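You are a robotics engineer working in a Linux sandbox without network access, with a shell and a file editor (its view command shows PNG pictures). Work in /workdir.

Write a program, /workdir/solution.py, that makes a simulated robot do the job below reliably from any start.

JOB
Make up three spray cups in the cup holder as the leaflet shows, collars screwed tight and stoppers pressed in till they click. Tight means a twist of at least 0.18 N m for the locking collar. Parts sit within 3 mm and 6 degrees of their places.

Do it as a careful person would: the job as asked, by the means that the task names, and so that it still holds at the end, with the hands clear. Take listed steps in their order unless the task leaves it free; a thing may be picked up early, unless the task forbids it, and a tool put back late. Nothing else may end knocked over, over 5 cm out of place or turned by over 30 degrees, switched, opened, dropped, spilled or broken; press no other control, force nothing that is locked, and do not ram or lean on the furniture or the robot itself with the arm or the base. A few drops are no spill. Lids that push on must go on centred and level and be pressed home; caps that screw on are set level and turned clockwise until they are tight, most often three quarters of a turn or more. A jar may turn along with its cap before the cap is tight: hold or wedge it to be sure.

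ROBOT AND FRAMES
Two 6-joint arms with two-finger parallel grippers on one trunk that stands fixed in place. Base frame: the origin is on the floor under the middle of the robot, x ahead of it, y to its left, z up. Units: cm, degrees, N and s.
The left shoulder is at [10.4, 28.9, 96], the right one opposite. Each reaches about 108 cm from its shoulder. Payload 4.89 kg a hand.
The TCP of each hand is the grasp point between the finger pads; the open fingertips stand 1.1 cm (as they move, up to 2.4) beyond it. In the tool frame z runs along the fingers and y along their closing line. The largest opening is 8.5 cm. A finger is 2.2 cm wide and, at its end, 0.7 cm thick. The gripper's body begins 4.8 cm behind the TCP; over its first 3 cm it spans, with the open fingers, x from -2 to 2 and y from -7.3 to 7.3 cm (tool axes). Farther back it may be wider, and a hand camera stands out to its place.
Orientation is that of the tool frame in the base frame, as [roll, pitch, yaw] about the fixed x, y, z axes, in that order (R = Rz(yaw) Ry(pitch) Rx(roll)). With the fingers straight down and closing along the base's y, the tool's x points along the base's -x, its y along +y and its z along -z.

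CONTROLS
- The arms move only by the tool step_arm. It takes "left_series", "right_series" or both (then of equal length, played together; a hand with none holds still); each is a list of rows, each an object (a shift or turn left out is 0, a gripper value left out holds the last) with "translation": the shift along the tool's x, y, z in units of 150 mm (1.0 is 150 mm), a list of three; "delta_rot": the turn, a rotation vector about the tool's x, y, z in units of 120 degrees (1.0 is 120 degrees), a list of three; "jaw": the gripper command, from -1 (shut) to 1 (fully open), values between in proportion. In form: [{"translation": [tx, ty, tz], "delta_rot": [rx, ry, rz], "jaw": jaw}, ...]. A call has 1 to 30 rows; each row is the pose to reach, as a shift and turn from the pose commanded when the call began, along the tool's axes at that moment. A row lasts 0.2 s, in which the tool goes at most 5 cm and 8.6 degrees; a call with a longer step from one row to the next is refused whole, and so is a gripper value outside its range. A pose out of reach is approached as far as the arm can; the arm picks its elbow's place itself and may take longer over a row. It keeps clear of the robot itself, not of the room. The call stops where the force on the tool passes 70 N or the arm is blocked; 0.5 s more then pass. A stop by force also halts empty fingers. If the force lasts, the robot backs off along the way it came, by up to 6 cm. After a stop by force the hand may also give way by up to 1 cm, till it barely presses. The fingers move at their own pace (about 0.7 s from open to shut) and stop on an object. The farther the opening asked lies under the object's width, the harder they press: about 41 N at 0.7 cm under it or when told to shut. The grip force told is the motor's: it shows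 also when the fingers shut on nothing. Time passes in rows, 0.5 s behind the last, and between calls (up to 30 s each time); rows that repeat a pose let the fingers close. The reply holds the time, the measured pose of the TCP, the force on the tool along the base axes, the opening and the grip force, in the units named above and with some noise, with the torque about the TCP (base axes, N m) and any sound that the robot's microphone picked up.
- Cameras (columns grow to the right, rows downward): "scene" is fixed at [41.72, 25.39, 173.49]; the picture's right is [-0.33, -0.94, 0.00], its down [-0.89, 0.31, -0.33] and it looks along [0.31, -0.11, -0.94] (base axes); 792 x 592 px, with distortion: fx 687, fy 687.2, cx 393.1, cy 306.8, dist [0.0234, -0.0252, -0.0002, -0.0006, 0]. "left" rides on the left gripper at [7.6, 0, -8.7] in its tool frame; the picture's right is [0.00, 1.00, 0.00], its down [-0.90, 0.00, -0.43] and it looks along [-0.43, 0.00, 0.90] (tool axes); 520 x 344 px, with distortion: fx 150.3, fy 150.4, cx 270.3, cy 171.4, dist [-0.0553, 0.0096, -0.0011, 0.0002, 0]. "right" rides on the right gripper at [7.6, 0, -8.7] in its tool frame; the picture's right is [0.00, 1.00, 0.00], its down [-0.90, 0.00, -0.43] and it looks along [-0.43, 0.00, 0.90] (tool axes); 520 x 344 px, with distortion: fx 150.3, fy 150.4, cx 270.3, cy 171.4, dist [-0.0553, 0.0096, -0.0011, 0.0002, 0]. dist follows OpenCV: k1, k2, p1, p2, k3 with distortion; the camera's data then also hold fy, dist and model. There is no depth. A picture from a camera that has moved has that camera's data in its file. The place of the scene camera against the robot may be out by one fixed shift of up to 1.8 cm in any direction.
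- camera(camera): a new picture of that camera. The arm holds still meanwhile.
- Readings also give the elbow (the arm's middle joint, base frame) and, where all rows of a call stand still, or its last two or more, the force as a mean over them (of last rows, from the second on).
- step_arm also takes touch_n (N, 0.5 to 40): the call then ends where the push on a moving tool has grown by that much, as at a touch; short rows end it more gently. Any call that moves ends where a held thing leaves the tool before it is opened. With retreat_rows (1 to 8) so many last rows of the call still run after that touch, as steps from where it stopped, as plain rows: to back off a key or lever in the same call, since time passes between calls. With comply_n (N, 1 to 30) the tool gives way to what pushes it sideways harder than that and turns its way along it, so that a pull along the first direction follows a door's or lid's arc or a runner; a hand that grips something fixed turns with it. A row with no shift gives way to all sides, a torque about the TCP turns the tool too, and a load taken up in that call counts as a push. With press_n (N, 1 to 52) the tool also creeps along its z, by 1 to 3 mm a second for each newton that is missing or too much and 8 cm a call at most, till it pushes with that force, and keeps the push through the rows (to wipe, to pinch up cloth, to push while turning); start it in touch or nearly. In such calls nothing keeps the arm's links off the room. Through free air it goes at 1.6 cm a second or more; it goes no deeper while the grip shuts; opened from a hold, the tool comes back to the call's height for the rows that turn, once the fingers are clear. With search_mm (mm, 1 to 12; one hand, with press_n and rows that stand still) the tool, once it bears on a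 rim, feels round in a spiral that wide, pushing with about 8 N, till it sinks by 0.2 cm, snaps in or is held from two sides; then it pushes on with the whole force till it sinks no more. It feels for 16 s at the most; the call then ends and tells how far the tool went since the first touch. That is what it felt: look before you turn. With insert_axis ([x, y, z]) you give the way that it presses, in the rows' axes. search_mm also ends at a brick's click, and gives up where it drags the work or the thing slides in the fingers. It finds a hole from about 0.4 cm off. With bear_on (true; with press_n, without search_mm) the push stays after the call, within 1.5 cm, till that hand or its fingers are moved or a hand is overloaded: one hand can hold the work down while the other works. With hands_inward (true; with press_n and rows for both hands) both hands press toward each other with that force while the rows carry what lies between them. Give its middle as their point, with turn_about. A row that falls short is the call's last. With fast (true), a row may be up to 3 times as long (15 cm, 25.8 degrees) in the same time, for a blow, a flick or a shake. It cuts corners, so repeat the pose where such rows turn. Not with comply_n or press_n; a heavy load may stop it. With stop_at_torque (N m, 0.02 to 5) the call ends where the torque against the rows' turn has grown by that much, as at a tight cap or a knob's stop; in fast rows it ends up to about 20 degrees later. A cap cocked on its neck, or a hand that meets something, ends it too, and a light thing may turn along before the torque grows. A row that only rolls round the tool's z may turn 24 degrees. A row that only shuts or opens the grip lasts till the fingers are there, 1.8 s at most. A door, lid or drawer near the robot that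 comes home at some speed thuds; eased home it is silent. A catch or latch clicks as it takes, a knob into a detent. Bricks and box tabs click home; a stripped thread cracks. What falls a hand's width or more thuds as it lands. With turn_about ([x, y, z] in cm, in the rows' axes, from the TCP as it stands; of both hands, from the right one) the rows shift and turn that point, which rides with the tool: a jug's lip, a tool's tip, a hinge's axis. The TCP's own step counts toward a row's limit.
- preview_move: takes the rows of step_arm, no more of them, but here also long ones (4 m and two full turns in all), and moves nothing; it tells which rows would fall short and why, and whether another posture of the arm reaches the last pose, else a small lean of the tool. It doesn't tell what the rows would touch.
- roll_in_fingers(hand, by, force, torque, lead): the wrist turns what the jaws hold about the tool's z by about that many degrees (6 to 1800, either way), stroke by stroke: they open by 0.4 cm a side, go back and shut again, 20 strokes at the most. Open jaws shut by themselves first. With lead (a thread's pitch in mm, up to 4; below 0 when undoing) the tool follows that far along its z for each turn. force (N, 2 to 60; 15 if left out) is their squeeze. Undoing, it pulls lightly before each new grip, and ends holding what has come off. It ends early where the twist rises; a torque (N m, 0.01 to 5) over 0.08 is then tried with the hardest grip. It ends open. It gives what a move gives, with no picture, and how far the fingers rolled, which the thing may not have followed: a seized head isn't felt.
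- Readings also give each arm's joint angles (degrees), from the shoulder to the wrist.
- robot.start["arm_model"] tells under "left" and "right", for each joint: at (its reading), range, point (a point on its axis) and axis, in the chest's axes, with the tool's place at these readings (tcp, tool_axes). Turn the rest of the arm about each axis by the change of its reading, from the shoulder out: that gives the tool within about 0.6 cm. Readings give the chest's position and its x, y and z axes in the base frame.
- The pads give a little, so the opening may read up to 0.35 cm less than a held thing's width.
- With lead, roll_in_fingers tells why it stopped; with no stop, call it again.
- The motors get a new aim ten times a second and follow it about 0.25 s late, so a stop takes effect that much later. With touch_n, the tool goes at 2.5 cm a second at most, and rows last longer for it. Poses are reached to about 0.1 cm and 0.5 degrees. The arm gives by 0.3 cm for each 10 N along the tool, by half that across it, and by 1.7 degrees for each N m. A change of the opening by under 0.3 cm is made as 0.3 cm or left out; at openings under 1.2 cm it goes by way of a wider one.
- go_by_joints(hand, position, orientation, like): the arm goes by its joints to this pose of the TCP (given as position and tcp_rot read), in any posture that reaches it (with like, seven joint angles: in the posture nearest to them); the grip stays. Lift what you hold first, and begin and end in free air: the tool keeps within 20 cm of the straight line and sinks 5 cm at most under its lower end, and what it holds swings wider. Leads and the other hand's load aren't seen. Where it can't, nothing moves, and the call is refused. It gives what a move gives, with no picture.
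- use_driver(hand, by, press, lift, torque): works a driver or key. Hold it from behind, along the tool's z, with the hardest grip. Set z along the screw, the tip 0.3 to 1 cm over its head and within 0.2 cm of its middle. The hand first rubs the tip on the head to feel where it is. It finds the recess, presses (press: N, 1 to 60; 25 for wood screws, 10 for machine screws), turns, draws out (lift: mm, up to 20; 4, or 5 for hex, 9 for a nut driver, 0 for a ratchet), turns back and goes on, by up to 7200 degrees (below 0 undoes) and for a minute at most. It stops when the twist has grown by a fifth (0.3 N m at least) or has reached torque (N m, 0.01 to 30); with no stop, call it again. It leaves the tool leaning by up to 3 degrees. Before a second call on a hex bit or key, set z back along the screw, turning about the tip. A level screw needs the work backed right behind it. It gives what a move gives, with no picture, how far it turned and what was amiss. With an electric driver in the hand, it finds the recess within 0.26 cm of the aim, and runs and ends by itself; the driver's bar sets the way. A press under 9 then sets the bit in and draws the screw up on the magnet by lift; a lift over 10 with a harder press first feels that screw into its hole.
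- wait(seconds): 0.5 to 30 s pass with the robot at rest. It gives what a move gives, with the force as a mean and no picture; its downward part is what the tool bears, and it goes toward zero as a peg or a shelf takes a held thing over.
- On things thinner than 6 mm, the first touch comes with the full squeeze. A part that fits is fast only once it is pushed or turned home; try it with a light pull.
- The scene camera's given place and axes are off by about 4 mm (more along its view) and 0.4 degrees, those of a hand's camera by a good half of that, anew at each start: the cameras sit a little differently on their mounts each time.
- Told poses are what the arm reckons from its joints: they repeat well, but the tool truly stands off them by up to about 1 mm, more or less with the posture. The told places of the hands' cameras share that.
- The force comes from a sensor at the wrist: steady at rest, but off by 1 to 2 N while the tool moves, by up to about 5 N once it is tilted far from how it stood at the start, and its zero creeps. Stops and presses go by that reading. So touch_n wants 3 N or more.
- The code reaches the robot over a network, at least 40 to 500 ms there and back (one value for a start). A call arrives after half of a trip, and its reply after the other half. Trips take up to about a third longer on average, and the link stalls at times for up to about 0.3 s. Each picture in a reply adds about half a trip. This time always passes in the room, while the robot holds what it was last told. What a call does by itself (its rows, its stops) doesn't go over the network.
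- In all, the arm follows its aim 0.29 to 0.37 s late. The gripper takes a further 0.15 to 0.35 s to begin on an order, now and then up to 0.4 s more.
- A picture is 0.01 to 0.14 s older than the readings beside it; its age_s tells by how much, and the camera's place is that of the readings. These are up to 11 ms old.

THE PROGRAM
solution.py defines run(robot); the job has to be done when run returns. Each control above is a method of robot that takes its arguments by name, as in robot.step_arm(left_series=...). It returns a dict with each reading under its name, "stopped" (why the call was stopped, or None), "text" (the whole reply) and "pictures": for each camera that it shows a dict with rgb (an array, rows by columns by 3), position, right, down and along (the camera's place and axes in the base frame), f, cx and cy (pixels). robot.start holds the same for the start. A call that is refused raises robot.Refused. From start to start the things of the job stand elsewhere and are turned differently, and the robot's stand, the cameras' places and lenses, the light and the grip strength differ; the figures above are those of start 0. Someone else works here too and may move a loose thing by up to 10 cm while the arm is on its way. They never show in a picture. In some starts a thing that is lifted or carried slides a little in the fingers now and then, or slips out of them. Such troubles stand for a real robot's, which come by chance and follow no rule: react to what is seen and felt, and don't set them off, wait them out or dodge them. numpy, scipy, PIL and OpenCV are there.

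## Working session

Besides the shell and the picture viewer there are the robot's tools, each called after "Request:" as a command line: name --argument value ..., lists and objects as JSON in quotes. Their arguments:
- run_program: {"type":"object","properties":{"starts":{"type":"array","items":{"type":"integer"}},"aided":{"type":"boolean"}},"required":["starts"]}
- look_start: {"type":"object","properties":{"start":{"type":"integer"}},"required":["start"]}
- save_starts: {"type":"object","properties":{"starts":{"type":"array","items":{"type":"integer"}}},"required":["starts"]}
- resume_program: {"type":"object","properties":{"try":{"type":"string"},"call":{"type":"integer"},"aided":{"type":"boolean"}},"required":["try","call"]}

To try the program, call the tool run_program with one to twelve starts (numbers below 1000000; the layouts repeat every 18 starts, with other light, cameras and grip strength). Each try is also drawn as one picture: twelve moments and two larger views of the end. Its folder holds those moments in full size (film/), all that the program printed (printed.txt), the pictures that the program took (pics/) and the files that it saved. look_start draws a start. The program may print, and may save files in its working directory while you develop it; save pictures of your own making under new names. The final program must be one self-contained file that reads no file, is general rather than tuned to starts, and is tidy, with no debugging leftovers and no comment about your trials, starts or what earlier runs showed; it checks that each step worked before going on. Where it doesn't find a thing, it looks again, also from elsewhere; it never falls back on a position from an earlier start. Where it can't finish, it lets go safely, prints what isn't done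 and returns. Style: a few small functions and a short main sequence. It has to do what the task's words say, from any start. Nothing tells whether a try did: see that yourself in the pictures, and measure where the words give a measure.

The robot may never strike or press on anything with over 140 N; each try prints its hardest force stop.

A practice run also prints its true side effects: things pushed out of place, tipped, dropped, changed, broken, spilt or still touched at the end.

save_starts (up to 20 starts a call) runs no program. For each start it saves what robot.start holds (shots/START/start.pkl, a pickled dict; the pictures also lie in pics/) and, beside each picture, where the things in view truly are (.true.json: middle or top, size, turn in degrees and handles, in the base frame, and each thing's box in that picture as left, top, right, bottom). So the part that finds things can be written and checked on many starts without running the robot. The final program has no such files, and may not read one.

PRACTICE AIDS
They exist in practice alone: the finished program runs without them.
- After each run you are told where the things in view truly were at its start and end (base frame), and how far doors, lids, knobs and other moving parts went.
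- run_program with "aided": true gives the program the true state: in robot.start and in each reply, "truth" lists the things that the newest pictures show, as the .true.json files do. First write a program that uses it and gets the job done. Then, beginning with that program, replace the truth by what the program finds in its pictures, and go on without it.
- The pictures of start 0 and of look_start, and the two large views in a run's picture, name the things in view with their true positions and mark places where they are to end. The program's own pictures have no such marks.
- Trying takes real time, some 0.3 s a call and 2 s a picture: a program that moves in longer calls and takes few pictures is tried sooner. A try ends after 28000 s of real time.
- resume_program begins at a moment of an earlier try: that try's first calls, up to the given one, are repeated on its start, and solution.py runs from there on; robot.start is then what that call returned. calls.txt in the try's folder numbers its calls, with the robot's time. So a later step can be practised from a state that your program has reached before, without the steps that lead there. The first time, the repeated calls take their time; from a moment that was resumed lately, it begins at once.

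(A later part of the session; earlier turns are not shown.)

Request:
run_program --starts '[36,40,42,46,48,49,39,44]' --aided true

```text
start 36: the program ran to its end; ended at 1460 s after 680 calls; force stops 0; side effects: none; picture: runs/019_start36/film.png
truly, at the start (base frame, cm): outer cup middle [74.8, 45.2, 78.8], turned -90.0 degrees; cup liner middle [83.2, 45.1, 78.6], turned -90.0 degrees; strainer lid middle [72.7, -10.7, 77.0], turned -90.0 degrees; outer cup middle [71.1, 37.5, 78.8], turned 26.0 degrees; cup liner middle [83.2, 37.0, 78.6], turned -90.0 degrees; strainer lid middle [72.7, -19.5, 77.0], turned -90.0 degrees; outer cup middle [73.5, 25.3, 78.8], turned 21.0 degrees; cup liner middle [85.8, 26.6, 78.6], turned 65.0 degrees; strainer lid middle [69.5, -28.7, 77.0], turned -21.0 degrees; locking collar middle [81.3, -10.7, 76.0], turned -90.0 degrees; spout stopper middle [88.0, -8.7, 76.1], turned 167.0 degrees; locking collar middle [81.3, -19.5, 76.0], turned -90.0 degrees; spout stopper middle [88.3, -19.5, 76.4], turned -90.0 degrees; locking collar middle [79.4, -27.9, 76.0], turned 180.0 degrees; spout stopper middle [88.3, -28.3, 76.4], turned -90.0 degrees; cup board middle [79.0, 37.1, 74.6], turned -90.0 degrees
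truly, at the end (base frame, cm): outer cup middle [83.0, 8.9, 78.6], turned 54.0 degrees; cup liner middle [82.9, 8.9, 78.9], turned 65.0 degrees; strainer lid middle [83.0, 0.2, 83.4], turned 156.0 degrees; outer cup middle [82.9, 17.7, 78.6], turned -101.0 degrees; cup liner middle [83.0, 17.7, 78.9], turned 102.0 degrees; strainer lid middle [82.9, 8.9, 83.4], turned 164.0 degrees; outer cup middle [83.0, 0.2, 78.6], turned -118.0 degrees; cup liner middle [83.0, 0.2, 78.9], turned -90.0 degrees; strainer lid middle [83.0, 17.7, 83.4], turned -113.0 degrees; locking collar middle [83.0, 0.2, 82.2], turned 176.0 degrees; spout stopper middle [83.0, 0.2, 85.6], turned -153.0 degrees; locking collar middle [83.0, 8.9, 82.2], turned 162.0 degrees; spout stopper middle [83.0, 17.7, 85.6], turned -67.0 degrees; locking collar middle [82.9, 17.7, 82.2], turned 70.0 degrees; spout stopper middle [82.9, 8.9, 85.6], turned -89.0 degrees; cup board middle [79.0, 37.1, 74.6], turned -90.0 degrees
stopper 2: stopped in row 5 (right hand): the held thing left the tool; the commanded pose is now the measured one; looking again
stopper 1: the stopper does not go in; looking again
stopper 1: the stopper is no longer where it was; looking again

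start 40: the program did not end by itself; ended at 967 s after 473 calls; force stops 0; side effects: none; picture: runs/019_start40/film.png
truly, at the start (base frame, cm): outer cup middle [69.5, 37.7, 78.8], turned -150.0 degrees; cup liner middle [82.5, 35.9, 76.1], turned -80.0 degrees; strainer lid middle [62.9, -18.8, 77.0], turned 167.0 degrees; outer cup middle [64.7, 27.0, 78.8], turned -90.0 degrees; cup liner middle [76.6, 27.5, 78.6], turned -69.0 degrees; strainer lid middle [62.7, -29.5, 77.0], turned -90.0 degrees; outer cup middle [63.4, 9.5, 76.3], turned -11.0 degrees; cup liner middle [75.4, 17.4, 78.6], turned -146.0 degrees; strainer lid middle [60.4, -43.3, 76.5], turned -76.0 degrees; locking collar middle [71.3, -20.7, 76.0], turned -90.0 degrees; spout stopper middle [78.3, -20.7, 76.4], turned -90.0 degrees; locking collar middle [72.4, -30.3, 76.0], turned 104.0 degrees; spout stopper middle [78.1, -27.0, 76.1], turned 168.0 degrees; locking collar middle [74.5, -41.7, 76.0], turned -118.0 degrees; spout stopper middle [80.8, -38.6, 76.1], turned -102.0 degrees; cup board middle [68.9, 27.0, 74.6], turned -90.0 degrees
truly, at the end (base frame, cm): outer cup middle [73.0, -1.0, 78.6], turned 151.0 degrees; cup liner middle [62.6, 6.9, 76.1], turned 98.0 degrees; strainer lid middle [62.9, -18.8, 77.0], turned 167.0 degrees; outer cup middle [72.9, -9.9, 78.6], turned -158.0 degrees; cup liner middle [72.9, -9.8, 78.9], turned -110.0 degrees; strainer lid middle [62.7, -29.5, 77.0], turned -90.0 degrees; outer cup middle [72.9, 7.8, 78.6], turned -8.0 degrees; cup liner middle [73.0, -1.0, 78.9], turned -175.0 degrees; strainer lid middle [60.4, -43.3, 76.5], turned -76.0 degrees; locking collar middle [71.3, -20.7, 76.0], turned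 -90.0 degrees; spout stopper middle [78.3, -20.7, 76.4], turned -90.0 degrees; locking collar middle [72.4, -30.3, 76.0], turned 104.0 degrees; spout stopper middle [78.1, -27.0, 76.1], turned 168.0 degrees; locking collar middle [74.5, -41.7, 76.0], turned -118.0 degrees; spout stopper middle [80.8, -38.6, 76.1], turned -102.0 degrees; cup board middle [68.9, 27.0, 74.6], turned -90.0 degrees
cup 1: the cup is no longer where it was; looking again
liner 3: the liner is no longer where it was; looking again
liner 3: the liner is no longer where it was; looking again
liner 3: the liner is no longer where it was; looking again
liner 3: the liner is no longer where it was; looking again
liner 3: the liner is no longer where it was; looking again
liner 3: the liner is no longer where it was; looking again
liner 3: the liner is no longer where it was; looking again
liner 3: the liner is no longer where it was; looking again
liner 3: the liner is no longer where it was; looking again
liner 3: the liner is no longer where it was; looking again
liner 3: the liner is no longer where it was; looking again

start 42: the program did not end by itself; ended at 316 s after 199 calls; force stops 0; side effects: none; picture: runs/019_start42/film.png
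truly, at the start (base frame, cm): outer cup middle [70.6, 48.5, 76.3], turned 0.0 degrees; cup liner middle [78.1, 40.1, 78.6], turned -90.0 degrees; strainer lid middle [67.8, -17.1, 77.0], turned -87.0 degrees; outer cup middle [73.6, 31.1, 78.8], turned 2.0 degrees; cup liner middle [81.5, 31.9, 78.6], turned -96.0 degrees; strainer lid middle [68.2, -25.9, 77.0], turned -87.0 degrees; outer cup middle [66.1, 29.4, 78.8], turned 91.0 degrees; cup liner middle [85.9, 24.4, 76.1], turned -90.0 degrees; strainer lid middle [63.5, -35.8, 76.5], turned 14.0 degrees; locking collar middle [76.4, -16.7, 76.0], turned -87.0 degrees; spout stopper middle [81.9, -13.8, 76.1], turned 127.0 degrees; locking collar middle [76.8, -25.5, 76.0], turned -87.0 degrees; spout stopper middle [82.3, -21.3, 76.1], turned -79.0 degrees; locking collar middle [77.2, -34.3, 76.0], turned -87.0 degrees; spout stopper middle [88.1, -38.2, 74.9], turned -67.0 degrees; cup board middle [73.9, 32.0, 74.6], turned -90.0 degrees
truly, at the end (base frame, cm): outer cup middle [67.6, 12.1, 76.3], turned 91.0 degrees; cup liner middle [78.1, 40.1, 78.6], turned -90.0 degrees; strainer lid middle [67.8, -17.1, 77.0], turned -87.0 degrees; outer cup middle [77.8, 3.9, 78.6], turned -60.0 degrees; cup liner middle [81.5, 31.9, 78.6], turned -96.0 degrees; strainer lid middle [68.2, -25.9, 77.0], turned -87.0 degrees; outer cup middle [77.9, -4.9, 78.6], turned 71.0 degrees; cup liner middle [85.9, 24.4, 76.1], turned -90.0 degrees; strainer lid middle [63.5, -35.8, 76.5], turned 14.0 degrees; locking collar middle [76.4, -16.7, 76.0], turned -87.0 degrees; spout stopper middle [81.9, -13.8, 76.1], turned 127.0 degrees; locking collar middle [76.8, -25.5, 76.0], turned -87.0 degrees; spout stopper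 middle [82.3, -21.3, 76.1], turned -79.0 degrees; locking collar middle [77.2, -34.3, 76.0], turned -87.0 degrees; spout stopper middle [88.1, -38.2, 74.9], turned -67.0 degrees; lid board middle [75.4, -25.6, 75.0], turned -87.0 degrees
cup 3: the cup is no longer where it was; looking again
cup 3: the cup is no longer where it was; looking again
cup 3: the cup is no longer where it was; looking again
cup 3: the cup is no longer where it was; looking again

start 46: the program ran to its end; ended at 1095 s after 542 calls; force stops 0; side effects: none; picture: runs/019_start46/film.png
truly, at the start (base frame, cm): outer cup middle [70.6, 38.6, 78.8], turned -52.0 degrees; cup liner middle [80.4, 37.8, 78.6], turned -13.0 degrees; strainer lid middle [67.7, -20.7, 77.0], turned -90.0 degrees; outer cup middle [71.2, 22.2, 78.8], turned 114.0 degrees; cup liner middle [67.4, 13.1, 77.4], turned -9.0 degrees; strainer lid middle [67.7, -29.5, 77.0], turned -90.0 degrees; outer cup middle [81.4, 18.6, 78.8], turned 179.0 degrees; cup liner middle [79.8, 26.2, 78.6], turned 57.0 degrees; strainer lid middle [66.1, -41.6, 77.0], turned 156.0 degrees; locking collar middle [76.3, -20.7, 76.0], turned -90.0 degrees; spout stopper middle [83.3, -20.7, 76.4], turned -90.0 degrees; locking collar middle [76.3, -29.5, 76.0], turned -90.0 degrees; spout stopper middle [82.1, -27.8, 76.1], turned 63.0 degrees; locking collar middle [77.9, -39.6, 76.0], turned 37.0 degrees; spout stopper middle [83.6, -43.1, 75.2], turned -179.0 degrees; lid board middle [74.9, -29.5, 75.0], turned -90.0 degrees
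truly, at the end (base frame, cm): outer cup middle [78.0, -1.1, 78.6], turned 121.0 degrees; cup liner middle [78.0, -9.9, 78.9], turned -170.0 degrees; strainer lid middle [77.9, 7.7, 83.4], turned 166.0 degrees; outer cup middle [78.0, -9.9, 78.6], turned -34.0 degrees; cup liner middle [78.0, 7.7, 78.9], turned -151.0 degrees; strainer lid middle [78.0, -1.1, 83.4], turned 163.0 degrees; outer cup middle [78.0, 7.7, 78.6], turned 46.0 degrees; cup liner middle [78.0, -1.1, 78.9], turned -102.0 degrees; strainer lid middle [77.9, -9.8, 83.4], turned 55.0 degrees; locking collar middle [78.0, -1.1, 82.2], turned 172.0 degrees; spout stopper middle [77.9, 7.7, 85.6], turned -51.0 degrees; locking collar middle [78.0, -9.9, 82.2], turned -156.0 degrees; spout stopper middle [77.9, -9.8, 85.6], turned -158.0 degrees; locking collar middle [78.0, 7.7, 82.2], turned -30.0 degrees; spout stopper middle [78.0, -1.1, 85.6], turned -146.0 degrees; cup board middle [74.8, 27.7, 74.6], turned -93.0 degrees
liner 1: the liner was missed; looking again

start 48: the program ran to its end; ended at 1090 s after 483 calls; force stops 0; side effects: none; picture: runs/019_start48/film.png
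truly, at the start (base frame, cm): outer cup middle [70.0, 49.0, 76.3], turned 10.0 degrees; cup liner middle [82.0, 43.5, 78.6], turned 5.0 degrees; strainer lid middle [72.8, -18.8, 77.0], turned 14.0 degrees; outer cup middle [71.7, 32.8, 78.8], turned -99.0 degrees; cup liner middle [93.4, 31.4, 76.1], turned -86.0 degrees; strainer lid middle [72.1, -26.9, 77.0], turned -173.0 degrees; outer cup middle [70.8, 23.9, 78.8], turned -61.0 degrees; cup liner middle [86.6, 23.3, 78.6], turned -179.0 degrees; strainer lid middle [70.5, -38.4, 76.5], turned 40.0 degrees; locking collar middle [81.3, -15.7, 76.0], turned -90.0 degrees; spout stopper middle [88.3, -15.7, 76.4], turned -90.0 degrees; locking collar middle [81.3, -24.5, 76.0], turned -90.0 degrees; spout stopper middle [88.3, -24.5, 76.4], turned -90.0 degrees; locking collar middle [80.2, -36.8, 76.0], turned 75.0 degrees; spout stopper middle [93.5, -15.1, 74.9], turned 80.0 degrees; cup board middle [78.9, 32.0, 74.6], turned -90.0 degrees
truly, at the end (base frame, cm): outer cup middle [82.9, 12.8, 78.6], turned -133.0 degrees; cup liner middle [82.9, -4.9, 78.9], turned -44.0 degrees; strainer lid middle [72.8, -18.8, 77.0], turned 14.0 degrees; outer cup middle [82.9, -4.8, 78.6], turned -83.0 degrees; cup liner middle [73.0, 12.0, 76.1], turned 91.0 degrees; strainer lid middle [72.1, -26.9, 77.0], turned -173.0 degrees; outer cup middle [82.9, 4.0, 78.6], turned -77.0 degrees; cup liner middle [82.9, 3.9, 78.9], turned 116.0 degrees; strainer lid middle [70.5, -38.4, 76.5], turned 40.0 degrees; locking collar middle [81.3, -15.7, 76.0], turned -90.0 degrees; spout stopper middle [88.3, -15.7, 76.4], turned -90.0 degrees; locking collar middle [81.3, -24.5, 76.0], turned -90.0 degrees; spout stopper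 middle [88.3, -24.5, 76.4], turned -90.0 degrees; locking collar middle [80.2, -36.8, 76.0], turned 75.0 degrees; spout stopper middle [93.5, -15.1, 74.9], turned 80.0 degrees; cup board middle [78.9, 32.0, 74.6], turned -90.0 degrees
liner 3: the liner is no longer where it was; looking again
liner 3: the liner is no longer where it was; looking again
liner 3: the liner is no longer where it was; looking again
liner 3: the liner is no longer where it was; looking again
liner 3: the liner is no longer where it was; looking again
liner 3: the liner is no longer where it was; looking again
liner 3: the liner is no longer where it was; looking again
liner 3: the liner is no longer where it was; looking again
liner 3: the liner is no longer where it was; looking again
liner 3: the liner is no longer where it was; looking again
liner 3: the liner is no longer where it was; looking again
Not finished: liner 3 could not be put in place

start 49: the program did not end by itself; ended at 426 s after 291 calls; force stops 0; side effects: none; picture: runs/019_start49/film.png
truly, at the start (base frame, cm): outer cup middle [59.6, 43.9, 76.3], turned 4.0 degrees; cup liner middle [72.1, 34.1, 78.6], turned 153.0 degrees; strainer lid middle [57.7, -20.7, 77.0], turned -90.0 degrees; outer cup middle [58.7, 26.9, 78.8], turned 163.0 degrees; cup liner middle [70.5, 26.8, 78.6], turned 173.0 degrees; strainer lid middle [59.5, -28.9, 77.0], turned -90.0 degrees; outer cup middle [56.5, 19.5, 78.8], turned -79.0 degrees; cup liner middle [75.6, 18.3, 77.3], turned 98.0 degrees; strainer lid middle [58.1, -40.4, 77.0], turned -160.0 degrees; locking collar middle [67.5, -19.6, 76.0], turned 16.0 degrees; spout stopper middle [73.3, -20.7, 76.4], turned -90.0 degrees; locking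 collar middle [66.3, -29.5, 76.0], turned -90.0 degrees; spout stopper middle [73.3, -29.5, 76.4], turned -90.0 degrees; locking collar middle [66.6, -41.2, 76.0], turned -62.0 degrees; spout stopper middle [77.7, -32.6, 74.9], turned -21.0 degrees; lid board middle [64.9, -29.5, 75.0], turned -90.0 degrees
truly, at the end (base frame, cm): outer cup middle [57.4, 6.7, 76.3], turned 93.0 degrees; cup liner middle [67.8, -9.9, 78.9], turned 104.0 degrees; strainer lid middle [57.7, -20.7, 77.0], turned -90.0 degrees; outer cup middle [67.8, -9.8, 78.6], turned 96.0 degrees; cup liner middle [67.8, 8.2, 78.4], turned 76.0 degrees; strainer lid middle [59.5, -28.9, 77.0], turned -90.0 degrees; outer cup middle [67.9, -1.0, 78.6], turned -131.0 degrees; cup liner middle [69.3, -1.0, 84.0], turned 108.0 degrees; strainer lid middle [58.1, -40.4, 77.0], turned -160.0 degrees; locking collar middle [67.5, -19.6, 76.0], turned 16.0 degrees; spout stopper middle [73.3, -20.7, 76.4], turned -90.0 degrees; locking collar middle [66.3, -29.5, 76.0], turned -90.0 degrees; spout stopper middle [73.3, -29.5, 76.4], turned -90.0 degrees; locking collar middle [66.6, -41.2, 76.0], turned -62.0 degrees; spout stopper middle [77.7, -32.6, 74.9], turned -21.0 degrees; lid board middle [64.9, -29.5, 75.0], turned -90.0 degrees
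cup 3: the cup is no longer where it was; looking again
liner 2: the part slipped out; looking again
liner 2: no way to bring a liner to the holder; looking again

start 39: the program ran to its end; ended at 998 s after 543 calls; force stops 0; side effects: none; picture: runs/019_start39/film.png
truly, at the start (base frame, cm): outer cup middle [54.1, 43.9, 76.3], turned 71.0 degrees; cup liner middle [71.9, 42.7, 78.6], turned -156.0 degrees; strainer lid middle [58.1, -13.4, 77.0], turned 138.0 degrees; outer cup middle [62.1, 32.4, 78.8], turned -96.0 degrees; cup liner middle [70.4, 31.5, 78.6], turned -96.0 degrees; strainer lid middle [57.7, -24.5, 77.0], turned -90.0 degrees; outer cup middle [60.8, 21.9, 78.8], turned -1.0 degrees; cup liner middle [71.7, 24.9, 78.6], turned 79.0 degrees; strainer lid middle [53.7, -38.6, 76.4], turned -88.0 degrees; locking collar middle [68.0, -16.9, 76.0], turned 88.0 degrees; spout stopper middle [73.3, -15.7, 76.4], turned -90.0 degrees; locking collar middle [65.1, -24.4, 76.0], turned -172.0 degrees; spout stopper middle [73.3, -24.5, 76.4], turned -90.0 degrees; locking collar middle [65.9, -36.1, 76.0], turned -112.0 degrees; spout stopper middle [78.2, -32.0, 74.9], turned -12.0 degrees; cup board middle [66.3, 32.0, 74.6], turned -96.0 degrees
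truly, at the end (base frame, cm): outer cup middle [68.0, 12.7, 78.6], turned -68.0 degrees; cup liner middle [68.0, -4.7, 78.9], turned 31.0 degrees; strainer lid middle [68.0, 4.0, 83.4], turned 21.0 degrees; outer cup middle [68.0, -4.7, 78.6], turned 106.0 degrees; cup liner middle [68.0, 12.7, 78.9], turned 105.0 degrees; strainer lid middle [67.9, 12.8, 83.4], turned 166.0 degrees; outer cup middle [68.0, 4.0, 78.6], turned -175.0 degrees; cup liner middle [68.0, 4.0, 78.9], turned -27.0 degrees; strainer lid middle [68.1, -4.7, 83.4], turned -89.0 degrees; locking collar middle [68.0, -4.7, 82.2], turned 23.0 degrees; spout stopper middle [67.9, 12.8, 85.6], turned -68.0 degrees; locking collar middle [68.0, 4.0, 82.2], turned 87.0 degrees; spout stopper middle [68.0, 4.0, 85.6], turned -65.0 degrees; locking collar middle [68.0, 12.7, 82.2], turned -157.0 degrees; spout stopper middle [68.1, -4.7, 85.6], turned 37.0 degrees; lid board middle [64.9, -24.5, 75.0], turned -90.0 degrees
cup 3: the cup is no longer where it was; looking again

start 44: the program did not end by itself; ended at 644 s after 342 calls; force stops 0; side effects: none; picture: runs/019_start44/film.png
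truly, at the start (base frame, cm): outer cup middle [64.7, 40.1, 78.8], turned -90.0 degrees; cup liner middle [81.1, 41.3, 76.1], turned -97.0 degrees; strainer lid middle [62.7, -15.7, 77.0], turned -90.0 degrees; outer cup middle [64.7, 32.0, 78.8], turned -90.0 degrees; cup liner middle [82.2, 31.4, 76.1], turned 116.0 degrees; strainer lid middle [62.9, -25.5, 77.0], turned 96.0 degrees; outer cup middle [63.7, 16.6, 77.6], turned 162.0 degrees; cup liner middle [73.1, 23.9, 78.6], turned -90.0 degrees; strainer lid middle [60.2, -38.4, 76.4], turned -77.0 degrees; locking collar middle [71.3, -15.7, 76.0], turned -90.0 degrees; spout stopper middle [77.6, -20.1, 76.1], turned -51.0 degrees; locking collar middle [71.3, -24.5, 76.0], turned -90.0 degrees; spout stopper middle [78.3, -24.5, 76.4], turned -90.0 degrees; locking collar middle [72.2, -36.5, 76.0], turned -176.0 degrees; spout stopper middle [78.3, -33.3, 76.4], turned -90.0 degrees; lid board middle [69.9, -24.5, 75.0], turned -90.0 degrees
truly, at the end (base frame, cm): outer cup middle [73.0, 4.0, 78.6], turned 146.0 degrees; cup liner middle [62.2, 4.0, 76.1], turned 82.0 degrees; strainer lid middle [62.7, -15.7, 77.0], turned -90.0 degrees; outer cup middle [72.9, 12.9, 78.6], turned -148.0 degrees; cup liner middle [82.2, 31.4, 76.1], turned 116.0 degrees; strainer lid middle [62.9, -25.5, 77.0], turned 96.0 degrees; outer cup middle [72.8, -4.8, 78.6], turned 143.0 degrees; cup liner middle [72.8, -4.7, 78.9], turned -118.0 degrees; strainer lid middle [60.2, -38.4, 76.4], turned -77.0 degrees; locking collar middle [71.3, -15.7, 76.0], turned -90.0 degrees; spout stopper middle [77.6, -20.1, 76.1], turned -51.0 degrees; locking collar middle [71.3, -24.5, 76.0], turned -90.0 degrees; spout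 stopper middle [78.3, -24.5, 76.4], turned -90.0 degrees; locking collar middle [72.2, -36.5, 76.0], turned -176.0 degrees; spout stopper middle [78.3, -33.3, 76.4], turned -90.0 degrees; cup holder middle [72.9, 4.0, 75.7], turned -90.0 degrees
liner 2: the liner is no longer where it was; looking again
liner 2: the liner is no longer where it was; looking again
liner 2: the liner is no longer where it was; looking again
liner 2: the liner is no longer where it was; looking again
liner 2: the liner is no longer where it was; looking again
liner 2: the liner is no longer where it was; looking again
liner 2: the liner is no longer where it was; looking again
```

```bash
cd /workdir && ls && ls src dev runs | head -100 && wc -l src/*.py dev/*.py
```

```text
dev
pics
runs
shots
solution.py
src
start0
tab.py
dev:
acc.py
benches.py
cam.py
data.py
det.py
e1.py
e2.py
e3.py
e4.py
e5.py
e6.py
e7.py
e8.py
hooks.py
lib0.py
mk.sh
mont.py
off.py
old_arm.py
plans.py
rundet.sh
runplans.sh
shots.py
t1.py
wrap.py

runs:
002_start1
003_start0
004_start0
005_start0
006_start0
007_start0
008_start0
009_start0
010_start0
011_start0
012_start0
013_start0
014_start0
015_start0
016_start18
016_start19
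016_start20
017_start21
017_start22
017_start23
017_start24
017_start25
017_start26
017_start27
017_start28
017_start29
017_start30
017_start31
017_start32
018_start18
018_start19
018_start22
018_start27
019_start36
019_start39
019_start40
019_start42
019_start44
019_start46
019_start48
019_start49

src:
a_base.py
b_arm.py
c_view.py
d_part.py
e_map.py
f_plan.py
g_job.py
   79 src/a_base.py
  120 src/b_arm.py
  132 src/c_view.py
  218 src/d_part.py
  120 src/e_map.py
  162 src/f_plan.py
  312 src/g_job.py
   18 dev/acc.py
    7 dev/benches.py
   20 dev/cam.py
   10 dev/data.py
   16 dev/det.py
   14 dev/e1.py
   21 dev/e2.py
   23 dev/e3.py
   16 dev/e4.py
   19 dev/e5.py
   17 dev/e6.py
   12 dev/e7.py
   56 dev/e8.py
   37 dev/hooks.py
   65 dev/lib0.py
    9 dev/mont.py
   40 dev/off.py
  139 dev/old_arm.py
   18 dev/plans.py
    5 dev/shots.py
   22 dev/t1.py
   37 dev/wrap.py
 1764 total
```

```bash
cd /workdir && cat src/a_base.py src/b_arm.py src/c_view.py
```

```text
"""Makes up three lined spray cups in the holder: cups, liners, lids, collars, stoppers.

Lengths are in cm, angles in degrees, forces in N; poses are in the robot's base frame.
"""
import itertools
from dataclasses import dataclass, replace

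import cv2
import numpy as np
from scipy import ndimage, optimize, stats
from scipy.spatial.transform import Rotation

UP = np.array([0.0, 0.0, 1.0])
DOWN = np.diag([-1.0, 1.0, -1.0])
BENCH, BOARD, PLATE, RING = 74.0, 75.2, 75.0, 77.25
RING_PITCH, RING_RADII = 8.8, (2.58, 2.13, 3.03)


class Trouble(Exception):
    """A step did not work."""


def norm(v):
    return np.linalg.norm(v, axis=-1)


def unit(v):
    return v / np.maximum(norm(v), 1e-9)[..., None]


def turn(vector):
    """The rotation matrix of a rotation vector in degrees."""
    return Rotation.from_rotvec(vector, degrees=True).as_matrix()


def angle(a, b):
    return np.degrees(np.arccos(np.clip(np.sum(a * b, -1), -1, 1)))


def heading(degrees):
    a = np.radians(degrees)
    return np.stack([np.cos(a), np.sin(a), 0 * a], -1)


def frame(axis):
    """Axes (as columns) whose third is the given one and whose second is level."""
    y = unit(np.cross(UP, axis + [1e-7, 0, 0]))
    return np.stack([np.cross(y, axis), y, axis], 1)


def swing(start, end):
    """The shortest rotation that takes one direction to another."""
    return turn(angle(start, end) * unit(np.cross(start, end)))


def lattice(*axes):
    return np.stack(np.meshgrid(*axes, indexing="ij"), -1)


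def ramp(values, low, high):
    return np.clip((values - low) / (high - low), 0, 1)


def tip_length(opening):
    """How far the fingertips stand beyond the TCP."""
    return 5.7 * np.sqrt(1 - ((opening / 2 - 0.57) / 5.7) ** 2) - 3.26


def finger_boxes(opening):
    """The fingers and their links as boxes (x, y and z ranges) in the tool frame."""
    gap, tip = opening / 2, tip_length(opening)
    half = [((-1.1, 1.1), (gap, gap + 0.75), (tip - 0.7, tip)),
            ((-1.1, 1.1), (gap, gap + 1.35), (tip - 3.7, tip - 0.7)),
            ((-1.4, 1.4), (gap, gap + 3.1), (tip - 5.7, tip - 3.5)),
            ((-2.0, 2.0), (max(gap - 1.5, 0), gap + 1.5), (tip - 5.7, tip - 3.8)),
            ((-2.0, 2.0), (0, min(gap + 4.5, 7.3)), (-9.0, max(tip - 5.7, -4.8)))]
    return half + [(x, (-y[1], -y[0]), z) for x, y, z in half]


# ---------------------------------------------------------------- the arms

class Arm:
    """One arm: its kinematics and its moves."""

    def __init__(self, robot, name, readings):
        self.robot, self.name, self.readings = robot, name, readings
        self.side = 1 if name == "left" else -1
        self.base = np.add(robot.start["arm_model"][name]["point"][0], readings["chest position"])
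        self.mount, self.bench_tone, self.rings = np.zeros(6), None, None
        self.load, self.hold, self.snaps = None, None, 0

    def read(self, what):
        return np.array(self.readings[f"{self.name}_{what}"])

    @property
    def pose(self):
        return self.read("position"), Rotation.from_euler("xyz", self.read("tcp_rot"), degrees=True).as_matrix()

    @property
    def opening(self):
        return float(self.read("opening"))

    @property
    def holds(self):
        return self.read("finger_force") > 4

    def wrist(self, position, along):
        """The forearm's end and the direction of the link after it, for tool places and directions."""
        centre = position - 24.2 * along - self.base
        radius = np.maximum(np.hypot(centre[..., 0], centre[..., 1]), 14)
        plane = np.degrees(np.arctan2(centre[..., 1], centre[..., 0]) + self.side * np.arcsin(13.35 / radius))
        normal = heading(plane + 90)
        link = unit(np.cross(along, normal))
        return self.base + centre - 10 * link + self.side * 13.35 * normal, link

    def stretch(self, position, along):
        return np.linalg.norm(self.wrist(position, along)[0] - self.base, axis=-1)

    def roll(self, position, axes):
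        """The angle of the last joint, counted about the tool's z."""
        link = self.wrist(position, axes[..., 2])[1]
        return np.degrees(np.arctan2(np.sum(axes[..., 1] * link, -1), -np.sum(axes[..., 0] * link, -1)))

    def reaches(self, position, axes):
        along = axes[..., 2]
        return ((self.stretch(position, along) < 80) & (angle(along, -UP) < 61) & (abs(self.roll(position, axes)) < 169)
                & (self.wrist(position, along)[0][..., 0] > 24))

    def drawn_in(self, position, axes):
        """The pose, moved toward the arm's base as far as is needed to reach it."""
        while self.stretch(position, axes[:, 2]) > 80:
            position = position + 0.5 * unit(self.base - position) * [1, 1, 0]
        return position, axes

    def off(self, position, axes):
        """How far the tool is from the pose; five degrees count as a centimetre."""
        return max(norm(position - self.pose[0]), angle(axes.T, self.pose[1].T).max() / 5)

    def axes_at(self, position, along, roll):
        link = self.wrist(position, along)[1]
        return np.stack([-link, np.cross(link, along), along], -1) @ turn([0, 0, roll])

    def path(self, start, end, pace):
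        """Poses on a straight line, with the last joint kept inside its range."""
        rolls = self.roll(*start), self.roll(*end)
        tilt = angle(start[1][:, 2], end[1][:, 2])
        sweep = np.hypot(rolls[1] - rolls[0], tilt)
        count = int(max(np.linalg.norm(end[0] - start[0]) / pace, sweep / 7.5)) + 1
        while True:
            poses = [start]
            for s in np.arange(1, count + 1) / count:
                position = start[0] + s * (end[0] - start[0])
                along = unit(start[1][:, 2] + s * (end[1][:, 2] - start[1][:, 2]))
                poses.append((position, self.axes_at(position, along, rolls[0] + s * (rolls[1] - rolls[0]))))
            axes = Rotation.from_matrix([pose[1] for pose in poses])
            if np.degrees((axes[:-1].inv() * axes[1:]).magnitude()).max() < 8.2:
                return poses[1:]
            count += 1

    def step(self, rows, **options):
        self.readings.update(self.robot.step_arm(**{f"{self.name}_series": rows}, **options))
        self.snaps += "snap" in self.readings["text"]
        return self.readings["stopped"]

    def move(self, position, axes, opening=None, pace=4.7, **options):
        """Goes straight to the pose; returns why it stopped early, if it did."""
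        poses = [self.pose, *self.path(self.pose, (position, axes), pace)]
        jaw = {} if opening is None else {"jaw": min(opening / 4.25 - 1, 1.0)}
        while len(poses) > 1:
            (origin, start), rows = poses[0], []
            for position, axes in poses[1:31]:
                rotation = Rotation.from_matrix(start.T @ axes).as_rotvec(degrees=True)
                if np.linalg.norm(rotation) > 170:
                    break
                rows.append({"translation": ((position - origin) @ start / 15).tolist(),
                             "delta_rot": (rotation / 120).tolist(), **jaw})
            if self.step(rows, **options):
                return self.readings["stopped"]
            poses = poses[len(rows):]

    def look(self):
        return View(self.robot.camera(camera=self.name)["pictures"][self.name], self)

    def shift(self, offset, **options):
        position, axes = self.pose
        return self.move(position + offset, axes, **options)

    def grip(self, opening):
        self.step([{"jaw": min(opening / 4.25 - 1, 1.0)}])

    def spin(self, degrees, pace=23, **options):
        count = int(np.ceil(abs(degrees) / pace))
        return self.step([{"delta_rot": [0, 0, degrees * (i + 1) / count / 120]} for i in range(count)], **options)

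    def roll_to(self, roll):
        if abs(roll - self.roll(*self.pose)) > 2:
            self.spin(roll - self.roll(*self.pose))


# ---------------------------------------------------------------- pictures

class View:
    """A picture of a hand camera, sorted into the colours of the job."""

    def __init__(self, picture, arm):
        self.lens = picture
        self.told = np.array(picture["position"]), np.array([picture[k] for k in ("right", "down", "along")])
        self.remount(arm.mount)
        self.clear = self.beside_hand(arm)
        light = np.log(cv2.GaussianBlur(picture["rgb"].astype(np.float32), (0, 0), 0.6) + 4)
        red, green, blue = np.moveaxis(light, -1, 0)
        tones = np.stack([blue - red, green - (red + blue) / 2, light.mean(-1)], -1)
        if arm.bench_tone is None:
            below = self.pixels(lattice(np.arange(60, 85.0), self.position[1] + np.arange(-40, 40.0), [BENCH]))
            seen = tones[below[..., 1].astype(int), below[..., 0].astype(int)][self.at(self.clear, below) > 0.9]
            counts, edges = np.histogram(seen[:, 0], np.arange(-0.6, -0.1, 0.01))
            commonest = edges[ndimage.gaussian_filter1d(counts * 1.0, 2).argmax()]
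            arm.bench_tone = np.median(seen[abs(seen[:, 0] - commonest) < 0.05], 0)
        blue, green, self.bright = np.moveaxis(tones - arm.bench_tone, -1, 0)
        plain = ramp(abs(green + 0.01), 0.16, 0.1)
        self.colours = {"pale": ramp(blue, 0.03, 0.22) * plain,
                        "teal": ramp(blue, 0.2, 0.8) * ramp(green, 0.03, 0.15),
                        "yellow": ramp(green, 0.04, 0.2) * ramp(blue, 0.3, 0.1),
                        "red": ramp(green, -0.06, -0.3),
                        "wood": ramp(blue, -0.08, -0.22) * plain,
                        "dark": ramp(self.bright, -0.7, -1.1) * ramp(blue, -0.1, 0.1) * plain}
        self.colours["ground"] = 1 - np.max([v for k, v in self.colours.items() if k != "wood"], 0)
        self.colours["plate"] = ramp(blue, 0.28, 0.38) * plain
        glare = ramp(picture["rgb"][..., :2].min(-1).astype(np.float32), 238, 250)
        self.shapes = dict(self.colours, yellow=np.maximum(self.colours["yellow"], glare),
                           dark=ramp(blue, -0.2, -0.05) * ramp(self.bright, -0.2, -0.6) * plain)
        cast, tint = arm.bench_tone[:2]
        red, green, blue = np.moveaxis(np.exp(light - [0, cast / 2 + tint, cast]).astype(np.float32), -1, 0)
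        self.contrasts = {"pale": blue - red, "teal": blue + green - 2 * red, "red": red + blue - 2 * green,
                          "yellow": np.maximum(2 * green - red - blue, 60 * glare), "dark": -red}

    def remount(self, mount):
        position, axes = self.told
        self.position, self.axes = position + mount[:3] @ axes, turn(mount[3:]) @ axes

    def pixels(self, points):
        """Where points show; those out of view land on the picture's border."""
        local = (points - self.position) @ self.axes.T
        depth = np.maximum(local[..., 2], 0.05)
        x, y = local[..., 0] / depth, local[..., 1] / depth
        k1, k2, p1, p2, k3 = self.lens["dist"]
        r2 = np.minimum(x * x + y * y, 5.0)
        scale = 1 + r2 * (k1 + r2 * (k2 + r2 * k3)) + 2 * (p1 * np.clip(y, -3, 3) + p2 * np.clip(x, -3, 3))
        rows, columns = self.lens["rgb"].shape[:2]
        return np.stack([np.clip((x * scale + p2 * r2) * self.lens["f"] + self.lens["cx"], 0, columns - 1),
                         np.clip((y * scale + p1 * r2) * self.lens["fy"] + self.lens["cy"], 0, rows - 1)], -1)

    @staticmethod
    def at(image, pixels):
        return ndimage.map_coordinates(image, [pixels[..., 1], pixels[..., 0]], order=1)

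    def shows(self, point):
        return self.at(self.clear, self.pixels(point[None]))[0] > 0.5

    def beside_hand(self, arm):
        """1 where the picture shows the room, 0 on the hand and on the border."""
        position, axes = arm.pose
        mask = np.zeros(self.lens["rgb"].shape[:2], np.uint8)
        for box in finger_boxes(arm.opening):
            corners = self.pixels(position + lattice(*box).reshape(-1, 3) @ axes.T)
            cv2.fillConvexPoly(mask, cv2.convexHull(corners.round().astype(np.int32)), 1)
        mask[[0, -1]] = mask[:, [0, -1]] = 1
        return 1 - cv2.dilate(mask, np.ones((7, 7), np.uint8)).astype(np.float32)


def votes(views, points, colour):
    """How many of the views show the colour at the points."""
    pixels = [view.pixels(points) for view in views]
    return sum(view.at(view.shapes[colour] * view.clear, at) for view, at in zip(views, pixels))


def ring_scores(view, centres, radii):
    """How much brighter a level ring of the first radius is than those of the others, and how much of it shows."""
    spokes = heading(np.arange(0, 360, 10))
    pixels = [view.pixels(centres[..., None, :] + radius * spokes) for radius in radii]
    shown = np.min([view.at(view.clear, ring) for ring in pixels], 0)
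    ridge, *beside = (view.at(view.bright, ring) for ring in pixels)
    rise = np.sum((ridge - np.mean(beside, 0)) * shown, -1)
    return rise / np.maximum(shown.sum(-1), 12), shown.mean(-1)


def find_ring(view, guess, radii=RING_RADII, least=0.15):
    """The centre of the bright ring near the guess, or None."""
    for step in (0.1, 0.03, 0.01):
        offsets = step * np.arange(-7, 8)
        centres = guess + lattice(offsets, offsets, [0]).reshape(-1, 3)
        scores, shown = ring_scores(view, centres, radii)
        guess = centres[scores.argmax()]
    find_ring.score=scores.max()
    return guess if scores.max() > least and shown[scores.argmax()] > 0.75 else None


def find_holder(view):
    """The centres of the holder's three rings, from right to left, or None."""
    centres = lattice(np.arange(45, 100, 0.4), np.arange(-30, 40, 0.4), [RING])[:, :, 0]
    plate = ndimage.uniform_filter(votes([view], centres, "plate"), 18)
    scores = np.zeros_like(plate)
    scores[plate > 0.4] = ring_scores(view, centres[plate > 0.4], RING_RADII)[0]
    best, rings = 0.1, None
    for way in RING_PITCH * heading(np.arange(60, 121, 2)):
        row = np.min([ndimage.shift(scores, i * way[:2] / 0.4, order=1) for i in (-1, 0, 1)], 0)
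        if row.max() > best:
            best, rings = row.max(), centres.reshape(-1, 3)[row.argmax()] + np.outer([-1, 0, 1], way)
    find_holder.best=best
    return rings


def calibrate(views, rings):
    """The camera's offset on its mount, and the rings' centres, that fit all views best."""
    sightings = [(view, i, find_ring(view, ring)) for view in views for i, ring in enumerate(rings)]
    sightings = [(view, i, view.pixels(centre)) for view, i, centre in sightings if centre is not None]
    if len(sightings) < 6:
        raise Trouble("the holder's rings are not seen well")

    def misfit(values):
        for view in views:
            view.remount(values[:6])
        centres = rings + np.pad(values[6:].reshape(3, 2), ((0, 0), (0, 1)))
        errors = [view.pixels(centres[i]) - pixel for view, i, pixel in sightings]
        return np.concatenate([*errors, values[:6], np.diff(centres, 2, axis=0)[0] * 20,
                               [20 * (norm(centres[2] - centres[0]) - 2 * RING_PITCH)]])

    values = optimize.least_squares(misfit, np.zeros(12), loss="soft_l1", f_scale=0.4).x
    return values[:6], rings + np.pad(values[6:].reshape(3, 2), ((0, 0), (0, 1)))
```

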